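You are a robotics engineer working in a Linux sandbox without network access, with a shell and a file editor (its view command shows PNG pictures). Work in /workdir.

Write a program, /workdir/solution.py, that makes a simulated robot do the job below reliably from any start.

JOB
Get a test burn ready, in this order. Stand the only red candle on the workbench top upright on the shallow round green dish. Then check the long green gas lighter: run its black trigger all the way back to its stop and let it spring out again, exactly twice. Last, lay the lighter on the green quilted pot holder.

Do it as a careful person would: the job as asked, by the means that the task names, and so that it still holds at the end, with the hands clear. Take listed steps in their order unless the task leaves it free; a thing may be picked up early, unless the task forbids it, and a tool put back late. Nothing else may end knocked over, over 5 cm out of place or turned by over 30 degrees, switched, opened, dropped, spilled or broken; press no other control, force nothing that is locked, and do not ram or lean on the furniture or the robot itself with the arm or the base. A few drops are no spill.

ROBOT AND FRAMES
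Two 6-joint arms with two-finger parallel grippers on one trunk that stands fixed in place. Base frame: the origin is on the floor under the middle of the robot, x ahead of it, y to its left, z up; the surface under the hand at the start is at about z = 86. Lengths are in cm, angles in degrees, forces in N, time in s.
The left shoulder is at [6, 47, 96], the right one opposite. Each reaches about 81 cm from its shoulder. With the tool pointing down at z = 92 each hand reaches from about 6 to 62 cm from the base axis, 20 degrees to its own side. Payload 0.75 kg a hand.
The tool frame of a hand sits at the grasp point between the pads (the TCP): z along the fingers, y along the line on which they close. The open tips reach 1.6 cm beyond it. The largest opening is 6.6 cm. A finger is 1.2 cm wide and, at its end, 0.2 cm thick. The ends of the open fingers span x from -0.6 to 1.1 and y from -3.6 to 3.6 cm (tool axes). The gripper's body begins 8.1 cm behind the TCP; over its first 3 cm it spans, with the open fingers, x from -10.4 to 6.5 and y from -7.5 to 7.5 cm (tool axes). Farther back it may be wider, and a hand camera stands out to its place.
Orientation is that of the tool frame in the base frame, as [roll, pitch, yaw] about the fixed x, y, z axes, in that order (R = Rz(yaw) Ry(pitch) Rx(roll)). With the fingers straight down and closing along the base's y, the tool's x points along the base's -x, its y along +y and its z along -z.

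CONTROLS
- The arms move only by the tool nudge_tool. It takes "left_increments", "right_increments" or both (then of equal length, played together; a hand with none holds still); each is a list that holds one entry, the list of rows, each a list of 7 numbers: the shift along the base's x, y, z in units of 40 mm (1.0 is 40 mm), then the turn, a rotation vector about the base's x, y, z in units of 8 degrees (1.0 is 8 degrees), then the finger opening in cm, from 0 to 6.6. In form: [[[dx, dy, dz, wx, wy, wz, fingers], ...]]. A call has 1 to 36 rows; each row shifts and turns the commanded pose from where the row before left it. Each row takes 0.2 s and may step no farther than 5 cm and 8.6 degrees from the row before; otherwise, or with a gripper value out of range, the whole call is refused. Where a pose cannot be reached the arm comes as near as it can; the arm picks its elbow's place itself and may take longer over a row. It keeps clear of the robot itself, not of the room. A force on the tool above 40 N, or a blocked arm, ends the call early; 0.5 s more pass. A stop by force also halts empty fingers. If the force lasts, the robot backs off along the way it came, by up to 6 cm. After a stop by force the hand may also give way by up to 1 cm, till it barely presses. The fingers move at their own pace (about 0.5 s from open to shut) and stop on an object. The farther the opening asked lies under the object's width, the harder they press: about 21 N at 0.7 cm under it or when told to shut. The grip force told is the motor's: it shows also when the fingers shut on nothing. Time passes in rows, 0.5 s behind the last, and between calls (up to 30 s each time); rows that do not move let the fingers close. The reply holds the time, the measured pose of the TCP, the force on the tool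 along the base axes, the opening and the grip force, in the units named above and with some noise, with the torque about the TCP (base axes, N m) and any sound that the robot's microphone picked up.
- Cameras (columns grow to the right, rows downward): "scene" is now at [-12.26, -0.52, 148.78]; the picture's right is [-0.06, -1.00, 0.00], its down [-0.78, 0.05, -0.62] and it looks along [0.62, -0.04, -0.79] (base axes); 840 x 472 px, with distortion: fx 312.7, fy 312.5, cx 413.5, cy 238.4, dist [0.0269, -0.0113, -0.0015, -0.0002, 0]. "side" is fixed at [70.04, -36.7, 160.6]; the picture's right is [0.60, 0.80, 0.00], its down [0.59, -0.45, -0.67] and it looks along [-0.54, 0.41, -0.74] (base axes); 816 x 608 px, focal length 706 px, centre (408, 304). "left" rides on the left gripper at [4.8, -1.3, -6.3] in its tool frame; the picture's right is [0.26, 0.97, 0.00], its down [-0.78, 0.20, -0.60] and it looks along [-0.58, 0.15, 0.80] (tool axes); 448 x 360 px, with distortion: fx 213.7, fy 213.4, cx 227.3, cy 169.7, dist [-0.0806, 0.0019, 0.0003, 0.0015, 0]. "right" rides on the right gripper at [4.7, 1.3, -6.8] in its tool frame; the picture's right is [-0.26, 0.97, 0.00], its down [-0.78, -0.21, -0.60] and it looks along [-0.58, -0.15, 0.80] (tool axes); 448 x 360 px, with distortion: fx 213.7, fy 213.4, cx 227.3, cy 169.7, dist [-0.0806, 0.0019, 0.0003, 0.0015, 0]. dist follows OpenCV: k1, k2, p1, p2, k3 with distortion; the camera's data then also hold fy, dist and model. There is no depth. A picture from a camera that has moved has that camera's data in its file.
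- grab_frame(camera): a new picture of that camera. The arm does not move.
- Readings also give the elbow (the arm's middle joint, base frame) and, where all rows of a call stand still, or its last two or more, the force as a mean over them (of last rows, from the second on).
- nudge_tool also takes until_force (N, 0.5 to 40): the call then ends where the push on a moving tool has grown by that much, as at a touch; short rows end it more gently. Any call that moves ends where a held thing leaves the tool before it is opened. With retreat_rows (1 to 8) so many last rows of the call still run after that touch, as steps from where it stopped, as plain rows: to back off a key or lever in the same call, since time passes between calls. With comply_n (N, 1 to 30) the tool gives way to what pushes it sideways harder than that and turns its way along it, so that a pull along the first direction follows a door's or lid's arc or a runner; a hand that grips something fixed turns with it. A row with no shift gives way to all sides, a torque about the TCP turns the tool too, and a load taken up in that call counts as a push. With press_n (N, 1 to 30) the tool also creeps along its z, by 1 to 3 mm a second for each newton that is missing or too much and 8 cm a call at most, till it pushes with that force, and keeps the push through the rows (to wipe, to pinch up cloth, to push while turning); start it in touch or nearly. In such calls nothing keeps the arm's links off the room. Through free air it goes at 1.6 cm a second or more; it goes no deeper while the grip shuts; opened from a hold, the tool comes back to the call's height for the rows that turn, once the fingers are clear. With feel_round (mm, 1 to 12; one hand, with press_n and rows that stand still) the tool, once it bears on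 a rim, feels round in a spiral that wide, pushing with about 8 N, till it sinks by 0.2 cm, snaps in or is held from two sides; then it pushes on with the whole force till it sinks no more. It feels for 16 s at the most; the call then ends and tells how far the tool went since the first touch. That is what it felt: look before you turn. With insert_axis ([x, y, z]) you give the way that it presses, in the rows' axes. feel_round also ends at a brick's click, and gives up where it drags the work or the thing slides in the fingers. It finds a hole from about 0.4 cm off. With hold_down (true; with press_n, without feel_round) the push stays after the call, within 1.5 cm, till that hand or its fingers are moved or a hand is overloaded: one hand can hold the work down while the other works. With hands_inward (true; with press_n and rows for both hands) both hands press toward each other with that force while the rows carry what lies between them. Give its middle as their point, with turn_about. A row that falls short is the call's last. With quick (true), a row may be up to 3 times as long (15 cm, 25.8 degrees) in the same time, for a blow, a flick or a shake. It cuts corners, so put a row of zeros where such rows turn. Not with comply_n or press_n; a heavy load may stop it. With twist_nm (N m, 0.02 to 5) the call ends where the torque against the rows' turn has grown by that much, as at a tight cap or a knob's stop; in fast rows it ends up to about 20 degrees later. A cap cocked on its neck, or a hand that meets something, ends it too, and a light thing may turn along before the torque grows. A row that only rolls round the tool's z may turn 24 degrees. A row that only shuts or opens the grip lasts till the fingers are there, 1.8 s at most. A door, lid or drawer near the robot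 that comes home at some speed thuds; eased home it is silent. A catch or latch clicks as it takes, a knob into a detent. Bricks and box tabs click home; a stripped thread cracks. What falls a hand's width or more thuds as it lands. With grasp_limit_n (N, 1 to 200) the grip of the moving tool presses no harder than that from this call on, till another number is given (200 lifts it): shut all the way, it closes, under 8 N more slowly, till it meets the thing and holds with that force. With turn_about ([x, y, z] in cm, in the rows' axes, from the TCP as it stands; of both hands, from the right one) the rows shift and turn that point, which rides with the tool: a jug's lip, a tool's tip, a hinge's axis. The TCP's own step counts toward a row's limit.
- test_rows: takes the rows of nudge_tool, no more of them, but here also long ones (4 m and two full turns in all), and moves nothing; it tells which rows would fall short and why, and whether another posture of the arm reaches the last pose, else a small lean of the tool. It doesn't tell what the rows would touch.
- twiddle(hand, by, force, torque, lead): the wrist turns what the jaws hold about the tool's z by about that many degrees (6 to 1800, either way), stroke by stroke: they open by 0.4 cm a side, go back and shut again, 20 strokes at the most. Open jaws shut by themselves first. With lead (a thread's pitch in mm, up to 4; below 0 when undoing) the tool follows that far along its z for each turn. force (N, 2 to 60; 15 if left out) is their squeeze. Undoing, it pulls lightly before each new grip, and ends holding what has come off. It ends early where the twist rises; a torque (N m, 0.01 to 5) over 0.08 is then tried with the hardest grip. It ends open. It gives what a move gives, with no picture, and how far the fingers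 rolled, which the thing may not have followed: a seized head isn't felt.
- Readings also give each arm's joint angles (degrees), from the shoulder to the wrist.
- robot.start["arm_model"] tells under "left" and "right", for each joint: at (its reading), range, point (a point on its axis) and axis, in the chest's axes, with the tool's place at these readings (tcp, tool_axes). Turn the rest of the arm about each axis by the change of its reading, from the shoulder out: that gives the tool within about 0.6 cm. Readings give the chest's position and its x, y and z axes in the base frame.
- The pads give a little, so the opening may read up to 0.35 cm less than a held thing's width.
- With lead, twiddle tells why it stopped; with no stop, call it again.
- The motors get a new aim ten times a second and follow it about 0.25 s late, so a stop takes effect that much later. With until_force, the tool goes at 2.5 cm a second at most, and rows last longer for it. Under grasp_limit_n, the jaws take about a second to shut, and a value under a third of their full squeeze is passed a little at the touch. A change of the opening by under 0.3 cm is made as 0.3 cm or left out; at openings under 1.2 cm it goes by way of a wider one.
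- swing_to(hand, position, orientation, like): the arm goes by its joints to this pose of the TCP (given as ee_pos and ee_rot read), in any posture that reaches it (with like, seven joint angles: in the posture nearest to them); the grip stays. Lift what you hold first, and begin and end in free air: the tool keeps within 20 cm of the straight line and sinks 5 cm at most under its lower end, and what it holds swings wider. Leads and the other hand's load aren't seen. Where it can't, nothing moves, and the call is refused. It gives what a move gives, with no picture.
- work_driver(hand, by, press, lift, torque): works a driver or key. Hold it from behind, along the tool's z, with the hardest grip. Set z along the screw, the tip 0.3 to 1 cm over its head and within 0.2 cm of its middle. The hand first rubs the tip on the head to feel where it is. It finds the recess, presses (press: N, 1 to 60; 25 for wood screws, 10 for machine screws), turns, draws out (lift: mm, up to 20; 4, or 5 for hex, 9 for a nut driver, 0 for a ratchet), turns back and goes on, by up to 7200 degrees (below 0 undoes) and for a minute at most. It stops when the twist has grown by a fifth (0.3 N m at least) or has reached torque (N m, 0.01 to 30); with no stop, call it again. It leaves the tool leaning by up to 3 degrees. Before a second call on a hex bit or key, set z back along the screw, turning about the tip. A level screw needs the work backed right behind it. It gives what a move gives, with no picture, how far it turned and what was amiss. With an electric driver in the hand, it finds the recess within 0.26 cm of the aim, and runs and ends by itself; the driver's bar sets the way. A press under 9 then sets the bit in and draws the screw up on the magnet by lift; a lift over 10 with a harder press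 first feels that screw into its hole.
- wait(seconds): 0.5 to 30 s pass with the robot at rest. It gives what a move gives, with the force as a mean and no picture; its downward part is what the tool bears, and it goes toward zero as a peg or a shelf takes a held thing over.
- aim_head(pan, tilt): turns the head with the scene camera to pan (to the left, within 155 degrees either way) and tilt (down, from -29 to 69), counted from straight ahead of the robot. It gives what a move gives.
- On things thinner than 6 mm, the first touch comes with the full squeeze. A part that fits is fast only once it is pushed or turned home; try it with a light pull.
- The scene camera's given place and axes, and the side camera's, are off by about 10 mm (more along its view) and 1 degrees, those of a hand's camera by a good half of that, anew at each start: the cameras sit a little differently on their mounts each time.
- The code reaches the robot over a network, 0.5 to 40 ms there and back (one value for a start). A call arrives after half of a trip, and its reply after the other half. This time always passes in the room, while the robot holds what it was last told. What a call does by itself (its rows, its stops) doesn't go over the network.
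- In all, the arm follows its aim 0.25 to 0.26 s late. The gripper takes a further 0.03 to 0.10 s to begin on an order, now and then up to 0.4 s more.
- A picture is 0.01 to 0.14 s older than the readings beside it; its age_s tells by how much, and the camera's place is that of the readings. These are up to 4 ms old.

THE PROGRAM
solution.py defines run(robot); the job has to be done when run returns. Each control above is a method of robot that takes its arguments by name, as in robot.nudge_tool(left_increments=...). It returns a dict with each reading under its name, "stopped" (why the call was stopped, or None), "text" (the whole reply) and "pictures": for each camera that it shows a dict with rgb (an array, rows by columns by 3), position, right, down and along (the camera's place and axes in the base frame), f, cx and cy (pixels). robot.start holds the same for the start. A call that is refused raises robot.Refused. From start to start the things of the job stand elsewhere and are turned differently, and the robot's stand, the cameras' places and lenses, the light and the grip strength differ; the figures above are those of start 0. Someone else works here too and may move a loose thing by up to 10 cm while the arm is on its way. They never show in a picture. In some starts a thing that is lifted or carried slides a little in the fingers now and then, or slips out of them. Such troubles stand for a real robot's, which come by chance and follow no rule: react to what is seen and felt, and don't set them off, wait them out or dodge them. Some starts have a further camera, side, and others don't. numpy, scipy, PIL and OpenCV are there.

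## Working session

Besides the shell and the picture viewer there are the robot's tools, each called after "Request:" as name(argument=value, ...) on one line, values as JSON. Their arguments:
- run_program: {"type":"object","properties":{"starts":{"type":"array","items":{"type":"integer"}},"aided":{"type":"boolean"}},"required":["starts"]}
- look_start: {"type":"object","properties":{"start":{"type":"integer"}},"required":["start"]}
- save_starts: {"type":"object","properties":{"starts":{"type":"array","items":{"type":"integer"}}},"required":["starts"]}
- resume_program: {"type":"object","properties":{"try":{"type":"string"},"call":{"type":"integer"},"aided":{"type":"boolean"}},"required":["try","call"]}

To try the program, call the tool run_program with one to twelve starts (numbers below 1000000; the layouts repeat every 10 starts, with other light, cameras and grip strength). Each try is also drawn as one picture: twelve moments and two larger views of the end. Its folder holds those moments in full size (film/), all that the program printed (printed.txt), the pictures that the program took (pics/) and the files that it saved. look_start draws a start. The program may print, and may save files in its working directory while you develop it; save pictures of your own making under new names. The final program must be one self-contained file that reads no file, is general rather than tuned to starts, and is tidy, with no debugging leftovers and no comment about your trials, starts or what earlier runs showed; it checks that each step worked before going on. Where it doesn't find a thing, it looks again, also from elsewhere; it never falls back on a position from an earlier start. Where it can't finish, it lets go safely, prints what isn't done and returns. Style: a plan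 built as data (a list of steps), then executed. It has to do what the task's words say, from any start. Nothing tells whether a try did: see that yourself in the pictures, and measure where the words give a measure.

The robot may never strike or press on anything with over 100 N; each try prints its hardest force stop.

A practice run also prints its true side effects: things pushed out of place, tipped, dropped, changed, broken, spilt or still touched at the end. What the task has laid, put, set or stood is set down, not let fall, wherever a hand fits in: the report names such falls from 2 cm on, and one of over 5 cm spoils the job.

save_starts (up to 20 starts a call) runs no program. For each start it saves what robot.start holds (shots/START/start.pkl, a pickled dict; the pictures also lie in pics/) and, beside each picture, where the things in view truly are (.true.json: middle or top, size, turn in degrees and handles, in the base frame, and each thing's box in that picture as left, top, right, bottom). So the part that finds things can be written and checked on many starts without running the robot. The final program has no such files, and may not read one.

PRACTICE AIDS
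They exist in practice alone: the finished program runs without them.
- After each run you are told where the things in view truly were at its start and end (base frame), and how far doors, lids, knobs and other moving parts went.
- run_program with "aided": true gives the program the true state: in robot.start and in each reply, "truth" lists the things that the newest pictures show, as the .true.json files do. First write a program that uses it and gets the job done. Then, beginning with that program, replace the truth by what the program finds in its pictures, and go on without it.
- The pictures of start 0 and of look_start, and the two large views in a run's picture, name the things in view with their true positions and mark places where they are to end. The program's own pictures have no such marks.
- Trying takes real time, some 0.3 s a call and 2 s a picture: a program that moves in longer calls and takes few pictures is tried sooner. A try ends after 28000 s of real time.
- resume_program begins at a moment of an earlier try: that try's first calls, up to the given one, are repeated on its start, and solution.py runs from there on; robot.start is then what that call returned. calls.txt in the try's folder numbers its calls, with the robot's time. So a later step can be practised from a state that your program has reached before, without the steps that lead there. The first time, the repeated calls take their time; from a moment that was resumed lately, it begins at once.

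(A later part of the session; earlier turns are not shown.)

Request:
run_program(starts=[100,211,322,433,544,655,766,877,988,1099,123453,234568], aided=false)

```text
start 100: the program ran to its end; ended at 146 s after 134 calls; force stops 0; side effects: none; picture: runs/024_start100/film.png
truly, at the start (base frame, cm): red candle middle [44.3, 0.7, 89.2], turned 28.0 degrees; candle dish middle [30.1, -22.3, 86.8], turned -102.0 degrees; lighter trigger middle [26.6, 0.3, 88.4], slid to -0.0 (shut 0.0, open 0.5); long gas lighter middle [26.0, 1.9, 87.0], turned 19.0 degrees; pot holder middle [32.0, 31.9, 86.6], turned 73.0 degrees; nail middle [52.7, 15.2, 90.2], turned -90.0 degrees; wicked tealight cup middle [51.5, 8.6, 87.3], turned -90.0 degrees; nail middle [52.7, 20.8, 90.2], turned -90.0 degrees; second mould cavity middle [52.7, 15.2, 87.1], slid to -0.0 (shut 0.0, open 0.0); wicked tealight cup middle [51.9, 2.8, 87.3], turned -90.0 degrees; kitchen scale tare button middle [49.1, -25.0, 87.9], slid to -0.0 (shut 0.0, open 0.2); silicone candle mould middle [55.5, 18.0, 89.4], turned -90.0 degrees; nail middle [58.3, 20.8, 90.2], turned -90.0 degrees; wicked tealight cup middle [57.7, 8.6, 87.3], turned -90.0 degrees; wicked tealight cup middle [58.1, 2.8, 87.3], turned -90.0 degrees; packing drawer middle [43.2, -0.1, 73.1], slid to 0.0 (shut 0.0, open 38.0)
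truly, at the end (base frame, cm): red candle middle [29.6, -22.7, 89.7], turned 27.0 degrees; candle dish middle [30.1, -22.3, 86.8], turned -102.0 degrees; lighter trigger middle [33.2, 32.4, 89.5], slid to -0.0 (shut 0.0, open 0.5); long gas lighter middle [32.3, 33.8, 88.1], turned 32.0 degrees; pot holder middle [32.0, 31.9, 86.6], turned 73.0 degrees; enamel saucepan middle [60.6, 64.5, 90.4], turned 52.0 degrees; tool drawer middle [43.2, 59.7, 73.1], slid to 0.0 (shut 0.0, open 38.0); kitchen scale tare button middle [49.1, -25.0, 87.9], slid to -0.0 (shut 0.0, open 0.2)
truly, parts that move: lighter trigger slides from 0 (shut) to 5 (open) mm: -0 at the start, -0 to 5 on the way, -0 at the end; second mould cavity slides from 0 (shut) to 0 (open) mm: -0 at the start, -0 to -0 on the way, -0 at the end; kitchen scale tare button slides from 0 (shut) to 2 (open) mm: -0 at the start, -0 to -0 on the way, -0 at the end; packing drawer slides from 0 (shut) to 380 (open) mm: 0 at the start, 0 to 0 on the way, 0 at the end; tool drawer slides from 0 (shut) to 380 (open) mm: 0 at the start, 0 to 0 on the way, 0 at the end
Done.

start 211: the program ran to its end; ended at 151 s after 153 calls; force stops 0; side effects: none; picture: runs/024_start211/film.png
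truly, at the start (base frame, cm): red candle middle [35.8, -24.5, 89.2], turned -10.0 degrees; candle dish middle [24.5, -31.7, 86.8], turned -179.0 degrees; lighter trigger middle [33.2, -2.2, 88.4], slid to -0.0 (shut 0.0, open 0.5); long gas lighter middle [32.8, -3.9, 87.0], turned 167.0 degrees; pot holder middle [33.4, 30.0, 86.6], turned 10.0 degrees; wicked tealight cup middle [44.4, 3.5, 87.3], turned -90.0 degrees; wicked tealight cup middle [44.8, -2.3, 87.3], turned -90.0 degrees; kitchen scale tare button middle [42.0, -30.1, 87.9], slid to -0.0 (shut 0.0, open 0.2); nail middle [52.7, 15.2, 90.2], turned -90.0 degrees; wicked tealight cup middle [50.6, 3.5, 87.3], turned -90.0 degrees; nail middle [52.7, 20.8, 90.2], turned -90.0 degrees; kitchen scale middle [50.9, -25.0, 86.9], turned -93.0 degrees; wicked tealight cup middle [51.0, -2.3, 87.3], turned -90.0 degrees; silicone candle mould middle [55.5, 18.0, 89.4], turned -90.0 degrees; packing drawer middle [43.2, -0.1, 73.1], slid to 0.0 (shut 0.0, open 38.0)
truly, at the end (base frame, cm): red candle middle [24.3, -32.2, 89.7], turned -10.0 degrees; candle dish middle [24.5, -31.7, 86.8], turned -179.0 degrees; lighter trigger middle [32.7, 28.7, 89.4], slid to -0.0 (shut 0.0, open 0.5); long gas lighter middle [31.8, 27.3, 88.0], turned 145.0 degrees; pot holder middle [33.4, 30.0, 86.6], turned 10.0 degrees; enamel saucepan middle [60.6, 64.5, 90.4], turned 52.0 degrees; tool drawer middle [43.2, 59.7, 73.1], slid to 0.0 (shut 0.0, open 38.0); kitchen scale tare button middle [42.0, -30.1, 87.9], slid to -0.0 (shut 0.0, open 0.2)
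truly, parts that move: lighter trigger slides from 0 (shut) to 5 (open) mm: -0 at the start, -0 to 5 on the way, -0 at the end; kitchen scale tare button slides from 0 (shut) to 2 (open) mm: -0 at the start, -0 to -0 on the way, -0 at the end; packing drawer slides from 0 (shut) to 380 (open) mm: 0 at the start, 0 to 0 on the way, 0 at the end; tool drawer slides from 0 (shut) to 380 (open) mm: 0 at the start, 0 to 0 on the way, 0 at the end
Done.

start 322: the program ran to its end; ended at 141 s after 133 calls; force stops 0; side effects: none; picture: runs/024_start322/film.png
truly, at the start (base frame, cm): red candle middle [40.7, 1.6, 89.2], turned -141.0 degrees; candle dish middle [33.2, -22.9, 86.8], turned 177.0 degrees; lighter trigger middle [25.1, 18.3, 88.4], slid to -0.0 (shut 0.0, open 0.5); long gas lighter middle [26.1, 16.8, 87.0], turned -147.0 degrees; pot holder middle [31.5, 42.4, 86.6], turned 16.0 degrees; kitchen scale tare button middle [43.8, -20.0, 87.9], slid to -0.0 (shut 0.0, open 0.2); nail middle [52.7, 30.8, 90.2], turned -90.0 degrees; nail middle [52.7, 25.2, 90.2], turned -90.0 degrees; kitchen scale middle [52.7, -15.0, 86.9], turned -93.0 degrees; silicone candle mould middle [55.5, 28.0, 89.4], turned -90.0 degrees; wicked tealight cup middle [46.2, 13.5, 87.3], turned -90.0 degrees; nail middle [58.3, 30.8, 90.2], turned -90.0 degrees; nail middle [58.3, 25.2, 90.2], turned -90.0 degrees; wicked tealight cup middle [46.6, 7.7, 87.3], turned -90.0 degrees; wicked tealight cup middle [52.4, 13.5, 87.3], turned -90.0 degrees
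truly, at the end (base frame, cm): red candle middle [33.0, -22.9, 89.7], turned -141.0 degrees; candle dish middle [33.2, -22.9, 86.8], turned 177.0 degrees; lighter trigger middle [32.5, 41.1, 89.4], slid to -0.0 (shut 0.0, open 0.5); long gas lighter middle [31.9, 39.5, 88.0], turned 157.0 degrees; pot holder middle [31.5, 42.4, 86.6], turned 16.0 degrees; enamel saucepan middle [60.6, 74.5, 90.4], turned 52.0 degrees; tool drawer middle [43.2, 69.7, 73.1], slid to 0.0 (shut 0.0, open 38.0); nail middle [52.7, 30.8, 90.2], turned -90.0 degrees
truly, parts that move: lighter trigger slides from 0 (shut) to 5 (open) mm: -0 at the start, -0 to 5 on the way, -0 at the end; kitchen scale tare button slides from 0 (shut) to 2 (open) mm: -0 at the start, -0 to -0 on the way, -0 at the end; tool drawer slides from 0 (shut) to 380 (open) mm: 0 at the start, 0 to 0 on the way, 0 at the end; packing drawer slides from 0 (shut) to 380 (open) mm: 0 at the start, 0 to 0 on the way, 0 at the end
Done.

start 433: the program ran to its end; ended at 149 s after 135 calls; force stops 0; side effects: none; picture: runs/024_start433/film.png
truly, at the start (base frame, cm): red candle middle [46.4, 0.1, 89.2], turned 80.0 degrees; candle dish middle [31.6, -19.4, 86.8], turned 133.0 degrees; lighter trigger middle [37.3, -0.8, 88.4], slid to -0.0 (shut 0.0, open 0.5); long gas lighter middle [37.2, 0.9, 87.0], turned 2.0 degrees; pot holder middle [40.4, 42.5, 86.6], turned 30.0 degrees; kitchen scale tare button middle [47.9, -20.0, 87.9], slid to -0.0 (shut 0.0, open 0.2); wicked tealight cup middle [50.3, 13.5, 87.3], turned -90.0 degrees; wicked tealight cup middle [50.7, 7.7, 87.3], turned -90.0 degrees; nail middle [57.7, 25.2, 90.2], turned -90.0 degrees; wicked tealight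 cup middle [56.5, 13.5, 87.3], turned -90.0 degrees; nail middle [57.7, 30.8, 90.2], turned -90.0 degrees; kitchen scale middle [56.8, -15.0, 86.9], turned -93.0 degrees; second mould cavity middle [57.7, 25.2, 87.1], slid to -0.0 (shut 0.0, open 0.0); wicked tealight cup middle [56.9, 7.7, 87.3], turned -90.0 degrees; first mould cavity middle [57.7, 30.8, 87.1], slid to -0.0 (shut 0.0, open 0.0); silicone candle mould middle [60.5, 28.0, 89.4], turned -90.0 degrees
truly, at the end (base frame, cm): red candle middle [31.9, -19.7, 89.7], turned 80.0 degrees; candle dish middle [31.6, -19.4, 86.8], turned 133.0 degrees; lighter trigger middle [41.3, 42.2, 89.5], slid to -0.0 (shut 0.0, open 0.5); long gas lighter middle [41.6, 43.9, 88.1], turned -9.0 degrees; pot holder middle [40.4, 42.5, 86.6], turned 30.0 degrees; enamel saucepan middle [65.6, 74.5, 90.4], turned 52.0 degrees; tool drawer middle [48.2, 69.7, 73.1], slid to 0.0 (shut 0.0, open 38.0)
truly, parts that move: lighter trigger slides from 0 (shut) to 5 (open) mm: -0 at the start, -0 to 5 on the way, -0 at the end; kitchen scale tare button slides from 0 (shut) to 2 (open) mm: -0 at the start, -0 to -0 on the way, -0 at the end; second mould cavity slides from 0 (shut) to 0 (open) mm: -0 at the start, -0 to -0 on the way, -0 at the end; first mould cavity slides from 0 (shut) to 0 (open) mm: -0 at the start, -0 to -0 on the way, -0 at the end; tool drawer slides from 0 (shut) to 380 (open) mm: 0 at the start, 0 to 0 on the way, 0 at the end; packing drawer slides from 0 (shut) to 380 (open) mm: 0 at the start, 0 to 0 on the way, 0 at the end; fourth mould cavity slides from 0 (shut) to 0 (open) mm: -0 at the start, -0 to -0 on the way, -0 at the end; third mould cavity slides from 0 (shut) to 0 (open) mm: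 -0 at the start, -0 to -0 on the way, -0 at the end
Done.

start 544: the program ran to its end; ended at 153 s after 145 calls; force stops 0; side effects: none; picture: runs/024_start544/film.png
truly, at the start (base frame, cm): red candle middle [46.0, -10.9, 89.2], turned -139.0 degrees; candle dish middle [34.5, -24.4, 86.8], turned -19.0 degrees; lighter trigger middle [43.3, 6.2, 88.4], slid to -0.0 (shut 0.0, open 0.5); long gas lighter middle [41.6, 6.0, 87.0], turned 96.0 degrees; pot holder middle [33.6, 20.7, 86.6], turned -178.0 degrees; nail middle [57.7, 20.2, 90.2], turned -90.0 degrees; nail middle [57.7, 25.8, 90.2], turned -90.0 degrees; wicked tealight cup middle [56.5, 2.5, 87.3], turned -90.0 degrees; silicone candle mould middle [60.5, 23.0, 89.4], turned -90.0 degrees; wicked tealight cup middle [56.9, -3.3, 87.3], turned -90.0 degrees; nail middle [63.3, 20.2, 90.2], turned -90.0 degrees; nail middle [63.3, 25.8, 90.2], turned -90.0 degrees
truly, at the end (base frame, cm): red candle middle [33.8, -24.0, 89.7], turned -138.0 degrees; candle dish middle [34.5, -24.4, 86.8], turned -19.0 degrees; lighter trigger middle [34.0, 22.0, 89.4], slid to -0.0 (shut 0.0, open 0.5); long gas lighter middle [32.6, 20.9, 88.1], turned 129.0 degrees; pot holder middle [33.6, 20.7, 86.6], turned -178.0 degrees; enamel saucepan middle [65.6, 69.5, 90.4], turned 52.0 degrees; tool drawer middle [48.2, 64.7, 73.1], slid to 0.0 (shut 0.0, open 38.0); kitchen scale tare button middle [54.1, -31.1, 87.9], slid to -0.0 (shut 0.0, open 0.2)
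truly, parts that move: lighter trigger slides from 0 (shut) to 5 (open) mm: -0 at the start, -0 to 5 on the way, -0 at the end; tool drawer slides from 0 (shut) to 380 (open) mm: 0 at the start, 0 to 0 on the way, 0 at the end; kitchen scale tare button slides from 0 (shut) to 2 (open) mm: -0 at the start, -0 to -0 on the way, -0 at the end; packing drawer slides from 0 (shut) to 380 (open) mm: 0 at the start, 0 to 0 on the way, 0 at the end
Done.

start 655: the program ran to its end; ended at 143 s after 137 calls; force stops 0; side effects: none; picture: runs/024_start655/film.png
truly, at the start (base frame, cm): red candle middle [55.2, -7.0, 89.2], turned 96.0 degrees; candle dish middle [39.8, -18.0, 86.8], turned -97.0 degrees; lighter trigger middle [40.3, 11.4, 88.4], slid to -0.0 (shut 0.0, open 0.5); long gas lighter middle [41.5, 10.2, 87.0], turned -135.0 degrees; pot holder middle [42.5, 39.2, 86.6], turned -67.0 degrees; wicked tealight cup middle [55.5, 8.5, 87.3], turned -90.0 degrees; nail middle [62.7, 20.2, 90.2], turned -90.0 degrees; nail middle [62.7, 25.8, 90.2], turned -90.0 degrees; wicked tealight cup middle [55.9, 2.7, 87.3], turned -90.0 degrees
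truly, at the end (base frame, cm): red candle middle [39.6, -17.8, 89.7], turned 81.0 degrees; candle dish middle [39.8, -18.0, 86.8], turned -97.0 degrees; lighter trigger middle [41.4, 39.2, 89.4], slid to -0.0 (shut 0.0, open 0.5); long gas lighter middle [41.1, 37.5, 88.1], turned 170.0 degrees; pot holder middle [42.5, 39.2, 86.6], turned -67.0 degrees; tool drawer middle [53.2, 64.7, 73.1], slid to 0.0 (shut 0.0, open 38.0); enamel saucepan middle [70.6, 69.5, 90.4], turned 52.0 degrees
truly, parts that move: lighter trigger slides from 0 (shut) to 5 (open) mm: -0 at the start, -0 to 5 on the way, -0 at the end; tool drawer slides from 0 (shut) to 380 (open) mm: 0 at the start, 0 to 0 on the way, 0 at the end; kitchen scale tare button slides from 0 (shut) to 2 (open) mm: -0 at the start, -0 to -0 on the way, -0 at the end; packing drawer slides from 0 (shut) to 380 (open) mm: 0 at the start, 0 to 0 on the way, 0 at the end; second mould cavity slides from 0 (shut) to 0 (open) mm: -0 at the start, -0 to -0 on the way, -0 at the end; fourth mould cavity slides from 0 (shut) to 0 (open) mm: -0 at the start, -0 to -0 on the way, -0 at the end; first mould cavity slides from 0 (shut) to 0 (open) mm: -0 at the start, -0 to -0 on the way, -0 at the end; third mould cavity slides from 0 (shut) to 0 (open) mm: -0 at the start, -0 to -0 on the way, -0 at the end
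Done.

start 766: the program ran to its end; ended at 205 s after 194 calls; force stops 0; side effects: none; picture: runs/024_start766/film.png
truly, at the start (base frame, cm): red candle middle [51.6, -20.7, 89.2], turned -88.0 degrees; candle dish middle [40.5, -13.6, 86.8], turned -83.0 degrees; lighter trigger middle [31.2, 3.6, 88.4], slid to -0.0 (shut 0.0, open 0.5); long gas lighter middle [30.3, 5.0, 87.0], turned 31.0 degrees; pot holder middle [39.7, 28.0, 86.6], turned 147.0 degrees; nail middle [57.7, 15.2, 90.2], turned -90.0 degrees; nail middle [57.7, 20.8, 90.2], turned -90.0 degrees; second mould cavity middle [57.7, 15.2, 87.1], slid to -0.0 (shut 0.0, open 0.0); silicone candle mould middle [60.5, 18.0, 89.4], turned -90.0 degrees; nail middle [63.3, 15.2, 90.2], turned -90.0 degrees; wicked tealight cup middle [61.0, 3.5, 87.3], turned -90.0 degrees; nail middle [63.3, 20.8, 90.2], turned -90.0 degrees; fourth mould cavity middle [63.3, 15.2, 87.1], slid to -0.0 (shut 0.0, open 0.0); packing drawer middle [48.2, -0.1, 73.1], slid to 0.0 (shut 0.0, open 38.0); wicked tealight cup middle [61.4, -2.3, 87.3], turned -90.0 degrees; third mould cavity middle [63.3, 20.8, 87.1], slid to -0.0 (shut 0.0, open 0.0)
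truly, at the end (base frame, cm): red candle middle [40.6, -13.2, 89.7], turned -88.0 degrees; candle dish middle [40.5, -13.6, 86.8], turned -83.0 degrees; lighter trigger middle [40.3, 28.7, 89.5], slid to -0.0 (shut 0.0, open 0.5); long gas lighter middle [40.0, 30.4, 88.1], turned 9.0 degrees; pot holder middle [39.7, 28.0, 86.6], turned 147.0 degrees; enamel saucepan middle [65.6, 64.5, 90.4], turned 52.0 degrees; tool drawer middle [48.2, 59.7, 73.1], slid to 0.0 (shut 0.0, open 38.0)
truly, parts that move: lighter trigger slides from 0 (shut) to 5 (open) mm: -0 at the start, -0 to 5 on the way, -0 at the end; second mould cavity slides from 0 (shut) to 0 (open) mm: -0 at the start, -0 to -0 on the way, -0 at the end; fourth mould cavity slides from 0 (shut) to 0 (open) mm: -0 at the start, -0 to -0 on the way, -0 at the end; packing drawer slides from 0 (shut) to 380 (open) mm: 0 at the start, 0 to 0 on the way, 0 at the end; third mould cavity slides from 0 (shut) to 0 (open) mm: -0 at the start, -0 to -0 on the way, -0 at the end; tool drawer slides from 0 (shut) to 380 (open) mm: 0 at the start, 0 to 0 on the way, 0 at the end; kitchen scale tare button slides from 0 (shut) to 2 (open) mm: -0 at the start, -0 to -0 on the way, -0 at the end
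Trying to stand the red candle on the dish: it slipped out of the fingers
Trying to lay the lighter on the pot holder: it slipped out of the fingers
Done.

start 877: the program ran to its end; ended at 160 s after 145 calls; force stops 0; side effects: none; picture: runs/024_start877/film.png
truly, at the start (base frame, cm): red candle middle [48.3, -2.6, 89.2], turned 32.0 degrees; candle dish middle [34.7, -17.4, 86.8], turned -122.0 degrees; lighter trigger middle [32.7, 2.1, 88.4], slid to -0.0 (shut 0.0, open 0.5); long gas lighter middle [32.2, 3.7, 87.0], turned 18.0 degrees; pot holder middle [44.2, 42.4, 86.6], turned -3.0 degrees; wicked tealight cup middle [56.5, 10.5, 87.3], turned -90.0 degrees; wicked tealight cup middle [56.9, 4.7, 87.3], turned -90.0 degrees; silicone candle mould middle [60.5, 28.0, 89.4], turned -90.0 degrees; wicked tealight cup middle [62.7, 10.5, 87.3], turned -90.0 degrees; packing drawer middle [48.2, 9.9, 73.1], slid to 0.0 (shut 0.0, open 38.0); wicked tealight cup middle [63.1, 4.7, 87.3], turned -90.0 degrees
truly, at the end (base frame, cm): red candle middle [34.6, -17.4, 89.7], turned 32.0 degrees; candle dish middle [34.7, -17.4, 86.8], turned -122.0 degrees; lighter trigger middle [44.1, 41.1, 89.5], slid to -0.0 (shut 0.0, open 0.5); long gas lighter middle [43.1, 42.5, 88.1], turned 37.0 degrees; pot holder middle [44.2, 42.4, 86.6], turned -3.0 degrees; enamel saucepan middle [65.6, 74.5, 90.4], turned 52.0 degrees; tool drawer middle [48.2, 69.7, 73.1], slid to 0.0 (shut 0.0, open 38.0)
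truly, parts that move: lighter trigger slides from 0 (shut) to 5 (open) mm: -0 at the start, -0 to 5 on the way, -0 at the end; packing drawer slides from 0 (shut) to 380 (open) mm: 0 at the start, 0 to 0 on the way, 0 at the end; tool drawer slides from 0 (shut) to 380 (open) mm: 0 at the start, 0 to 0 on the way, 0 at the end; kitchen scale tare button slides from 0 (shut) to 2 (open) mm: -0 at the start, -0 to -0 on the way, -0 at the end
Done.

start 988: the program ran to its end; ended at 155 s after 145 calls; force stops 0; side effects: none; picture: runs/024_start988/film.png
truly, at the start (base frame, cm): red candle middle [42.0, 9.7, 89.2], turned 126.0 degrees; candle dish middle [25.8, -15.7, 86.8], turned 128.0 degrees; lighter trigger middle [29.0, 5.4, 88.4], slid to -0.0 (shut 0.0, open 0.5); long gas lighter middle [28.1, 6.9, 87.0], turned 31.0 degrees; pot holder middle [32.3, 43.0, 86.6], turned 13.0 degrees; wicked tealight cup middle [51.9, 6.5, 87.3], turned -90.0 degrees; kitchen scale tare button middle [49.1, -21.2, 87.9], slid to -0.0 (shut 0.0, open 0.2); nail middle [52.7, 20.2, 90.2], turned -90.0 degrees; wicked tealight cup middle [51.5, 12.3, 87.3], turned -90.0 degrees; nail middle [52.7, 25.8, 90.2], turned -90.0 degrees; wicked tealight cup middle [58.1, 6.5, 87.3], turned -90.0 degrees; silicone candle mould middle [55.5, 23.0, 89.4], turned -90.0 degrees; kitchen scale middle [58.0, -16.2, 86.9], turned -93.0 degrees; packing drawer middle [43.2, 4.9, 73.1], slid to 0.0 (shut 0.0, open 38.0); nail middle [58.3, 20.2, 90.2], turned -90.0 degrees; nail middle [58.3, 25.8, 90.2], turned -90.0 degrees
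truly, at the end (base frame, cm): red candle middle [25.8, -16.0, 89.7], turned 128.0 degrees; candle dish middle [25.8, -15.7, 86.8], turned 128.0 degrees; lighter trigger middle [32.4, 41.1, 89.5], slid to -0.0 (shut 0.0, open 0.5); long gas lighter middle [31.0, 42.1, 88.1], turned 55.0 degrees; pot holder middle [32.3, 43.0, 86.6], turned 13.0 degrees; enamel saucepan middle [60.6, 69.5, 90.4], turned 52.0 degrees; tool drawer middle [43.2, 64.7, 73.1], slid to 0.0 (shut 0.0, open 38.0)
truly, parts that move: lighter trigger slides from 0 (shut) to 5 (open) mm: -0 at the start, -0 to 5 on the way, -0 at the end; kitchen scale tare button slides from 0 (shut) to 2 (open) mm: -0 at the start, -0 to -0 on the way, -0 at the end; packing drawer slides from 0 (shut) to 380 (open) mm: 0 at the start, 0 to 0 on the way, 0 at the end; tool drawer slides from 0 (shut) to 380 (open) mm: 0 at the start, 0 to 0 on the way, 0 at the end; third mould cavity slides from 0 (shut) to 0 (open) mm: -0 at the start, -0 to -0 on the way, -0 at the end
Done.

start 1099: the program ran to its end; ended at 150 s after 140 calls; force stops 0; side effects: none; picture: runs/024_start1099/film.png
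truly, at the start (base frame, cm): red candle middle [46.7, 9.1, 89.2], turned 27.0 degrees; candle dish middle [36.9, -13.8, 86.8], turned 168.0 degrees; lighter trigger middle [33.5, 7.6, 88.4], slid to -0.0 (shut 0.0, open 0.5); long gas lighter middle [34.5, 6.2, 87.0], turned -145.0 degrees; pot holder middle [42.5, 31.6, 86.6], turned 170.0 degrees; nail middle [57.7, 30.8, 90.2], turned -90.0 degrees; nail middle [57.7, 25.2, 90.2], turned -90.0 degrees; first mould cavity middle [57.7, 30.8, 87.1], slid to -0.0 (shut 0.0, open 0.0); silicone candle mould middle [60.5, 28.0, 89.4], turned -90.0 degrees; second mould cavity middle [57.7, 25.2, 87.1], slid to -0.0 (shut 0.0, open 0.0); nail middle [63.3, 30.8, 90.2], turned -90.0 degrees; nail middle [63.3, 25.2, 90.2], turned -90.0 degrees; third mould cavity middle [63.3, 30.8, 87.1], slid to -0.0 (shut 0.0, open 0.0); fourth mould cavity middle [63.3, 25.2, 87.1], slid to -0.0 (shut 0.0, open 0.0); wicked tealight cup middle [59.9, 13.5, 87.3], turned -90.0 degrees; wicked tealight cup middle [60.3, 7.7, 87.3], turned -90.0 degrees
truly, at the end (base frame, cm): red candle middle [36.1, -12.5, 89.7], turned 42.0 degrees; candle dish middle [36.9, -13.8, 86.8], turned 168.0 degrees; lighter trigger middle [42.6, 32.8, 89.5], slid to -0.0 (shut 0.0, open 0.5); long gas lighter middle [43.2, 31.1, 88.1], turned -160.0 degrees; pot holder middle [42.5, 31.6, 86.6], turned 170.0 degrees; enamel saucepan middle [65.6, 74.5, 90.4], turned 52.0 degrees; tool drawer middle [48.3, 69.7, 73.1], slid to 0.0 (shut 0.0, open 38.0)
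truly, parts that move: lighter trigger slides from 0 (shut) to 5 (open) mm: -0 at the start, -0 to 5 on the way, -0 at the end; first mould cavity slides from 0 (shut) to 0 (open) mm: -0 at the start, -0 to -0 on the way, -0 at the end; second mould cavity slides from 0 (shut) to 0 (open) mm: -0 at the start, -0 to -0 on the way, -0 at the end; third mould cavity slides from 0 (shut) to 0 (open) mm: -0 at the start, -0 to -0 on the way, -0 at the end; fourth mould cavity slides from 0 (shut) to 0 (open) mm: -0 at the start, -0 to -0 on the way, -0 at the end; tool drawer slides from 0 (shut) to 380 (open) mm: 0 at the start, 0 to 0 on the way, 0 at the end; packing drawer slides from 0 (shut) to 380 (open) mm: 0 at the start, 0 to 0 on the way, 0 at the end; kitchen scale tare button slides from 0 (shut) to 2 (open) mm: -0 at the start, -0 to -0 on the way, -0 at the end
Done.

start 123453: the program ran to its end; ended at 159 s after 145 calls; force stops 0; side effects: none; picture: runs/024_start123453/film.png
truly, at the start (base frame, cm): red candle middle [46.4, 0.1, 89.2], turned 80.0 degrees; candle dish middle [31.6, -19.4, 86.8], turned 133.0 degrees; lighter trigger middle [37.3, -0.8, 88.4], slid to -0.0 (shut 0.0, open 0.5); long gas lighter middle [37.2, 0.9, 87.0], turned 2.0 degrees; pot holder middle [40.4, 42.5, 86.6], turned 30.0 degrees; wicked tealight cup middle [50.3, 13.5, 87.3], turned -90.0 degrees; kitchen scale tare button middle [47.9, -20.0, 87.9], slid to -0.0 (shut 0.0, open 0.2); wicked tealight cup middle [50.7, 7.7, 87.3], turned -90.0 degrees; wicked tealight cup middle [56.5, 13.5, 87.3], turned -90.0 degrees; wicked tealight cup middle [56.9, 7.7, 87.3], turned -90.0 degrees; kitchen scale middle [56.8, -15.0, 86.9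], turned -93.0 degrees; nail middle [57.7, 25.2, 90.2], turned -90.0 degrees; nail middle [57.7, 30.8, 90.2], turned -90.0 degrees; packing drawer middle [48.2, 9.9, 73.1], slid to 0.0 (shut 0.0, open 38.0); silicone candle mould middle [60.5, 28.0, 89.4], turned -90.0 degrees; nail middle [63.3, 25.2, 90.2], turned -90.0 degrees
truly, at the end (base frame, cm): red candle middle [31.6, -19.9, 89.7], turned 79.0 degrees; candle dish middle [31.6, -19.4, 86.8], turned 133.0 degrees; lighter trigger middle [41.2, 42.0, 89.5], slid to -0.0 (shut 0.0, open 0.5); long gas lighter middle [41.4, 43.7, 88.1], turned -9.0 degrees; pot holder middle [40.4, 42.5, 86.6], turned 29.0 degrees; enamel saucepan middle [65.6, 74.5, 90.4], turned 52.0 degrees; tool drawer middle [48.2, 69.7, 73.1], slid to 0.0 (shut 0.0, open 38.0)
truly, parts that move: lighter trigger slides from 0 (shut) to 5 (open) mm: -0 at the start, -0 to 5 on the way, -0 at the end; kitchen scale tare button slides from 0 (shut) to 2 (open) mm: -0 at the start, -0 to -0 on the way, -0 at the end; packing drawer slides from 0 (shut) to 380 (open) mm: 0 at the start, 0 to 0 on the way, 0 at the end; tool drawer slides from 0 (shut) to 380 (open) mm: 0 at the start, 0 to 0 on the way, 0 at the end
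Done.

start 234568: the program ran to its end; ended at 189 s after 171 calls; force stops 0; side effects: none; picture: runs/024_start234568/film.png
truly, at the start (base frame, cm): red candle middle [42.0, 9.7, 89.2], turned 126.0 degrees; candle dish middle [25.8, -15.7, 86.8], turned 128.0 degrees; lighter trigger middle [29.0, 5.4, 88.4], slid to -0.0 (shut 0.0, open 0.5); long gas lighter middle [28.1, 6.9, 87.0], turned 31.0 degrees; pot holder middle [32.3, 43.0, 86.6], turned 13.0 degrees; nail middle [52.7, 25.8, 90.2], turned -90.0 degrees; nail middle [52.7, 20.2, 90.2], turned -90.0 degrees; first mould cavity middle [52.7, 25.8, 87.1], slid to -0.0 (shut 0.0, open 0.0); silicone candle mould middle [55.5, 23.0, 89.4], turned -90.0 degrees; second mould cavity middle [52.7, 20.2, 87.1], slid to -0.0 (shut 0.0, open 0.0); wicked tealight cup middle [51.5, 12.3, 87.3], turned -90.0 degrees; wicked tealight cup middle [51.9, 6.5, 87.3], turned -90.0 degrees; kitchen scale tare button middle [49.1, -21.3, 87.9], slid to -0.0 (shut 0.0, open 0.2); wicked tealight cup middle [57.7, 12.3, 87.3], turned -90.0 degrees; wicked tealight cup middle [58.1, 6.5, 87.3], turned -90.0 degrees; kitchen scale middle [58.0, -16.2, 86.9], turned -93.0 degrees
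truly, at the end (base frame, cm): red candle middle [26.3, -15.9, 89.7], turned 140.0 degrees; candle dish middle [25.8, -15.7, 86.8], turned 128.0 degrees; lighter trigger middle [32.1, 40.4, 88.3], slid to -0.0 (shut 0.0, open 0.5); long gas lighter middle [31.3, 42.5, 88.4], turned -77.0 degrees; pot holder middle [32.3, 43.0, 86.6], turned 13.0 degrees; enamel saucepan middle [60.6, 69.5, 90.4], turned 52.0 degrees; tool drawer middle [43.2, 64.7, 73.1], slid to 0.0 (shut 0.0, open 38.0)
truly, parts that move: lighter trigger slides from 0 (shut) to 5 (open) mm: -0 at the start, -0 to 5 on the way, -0 at the end; first mould cavity slides from 0 (shut) to 0 (open) mm: -0 at the start, -0 to -0 on the way, -0 at the end; second mould cavity slides from 0 (shut) to 0 (open) mm: -0 at the start, -0 to -0 on the way, -0 at the end; kitchen scale tare button slides from 0 (shut) to 2 (open) mm: -0 at the start, -0 to -0 on the way, -0 at the end; tool drawer slides from 0 (shut) to 380 (open) mm: 0 at the start, 0 to 0 on the way, 0 at the end; packing drawer slides from 0 (shut) to 380 (open) mm: 0 at the start, 0 to 0 on the way, 0 at the end
Trying to lay the lighter on the pot holder: it slipped out of the fingers
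Done.
```

```bash
cd /workdir && md5sum solution.py final_v1.py && wc -l solution.py && ls runs | tail -15 && ls runs/024_start234568
```

```text
49e629d55188cd2c039f1546879b1a42  solution.py
49e629d55188cd2c039f1546879b1a42  final_v1.py
1100 solution.py
023_start60790
023_start71818
023_start82929
024_start100
024_start1099
024_start123453
024_start211
024_start234568
024_start322
024_start433
024_start544
024_start655
024_start766
024_start877
024_start988
calls.txt
film
film.png
pics
printed.txt
solution.py
```

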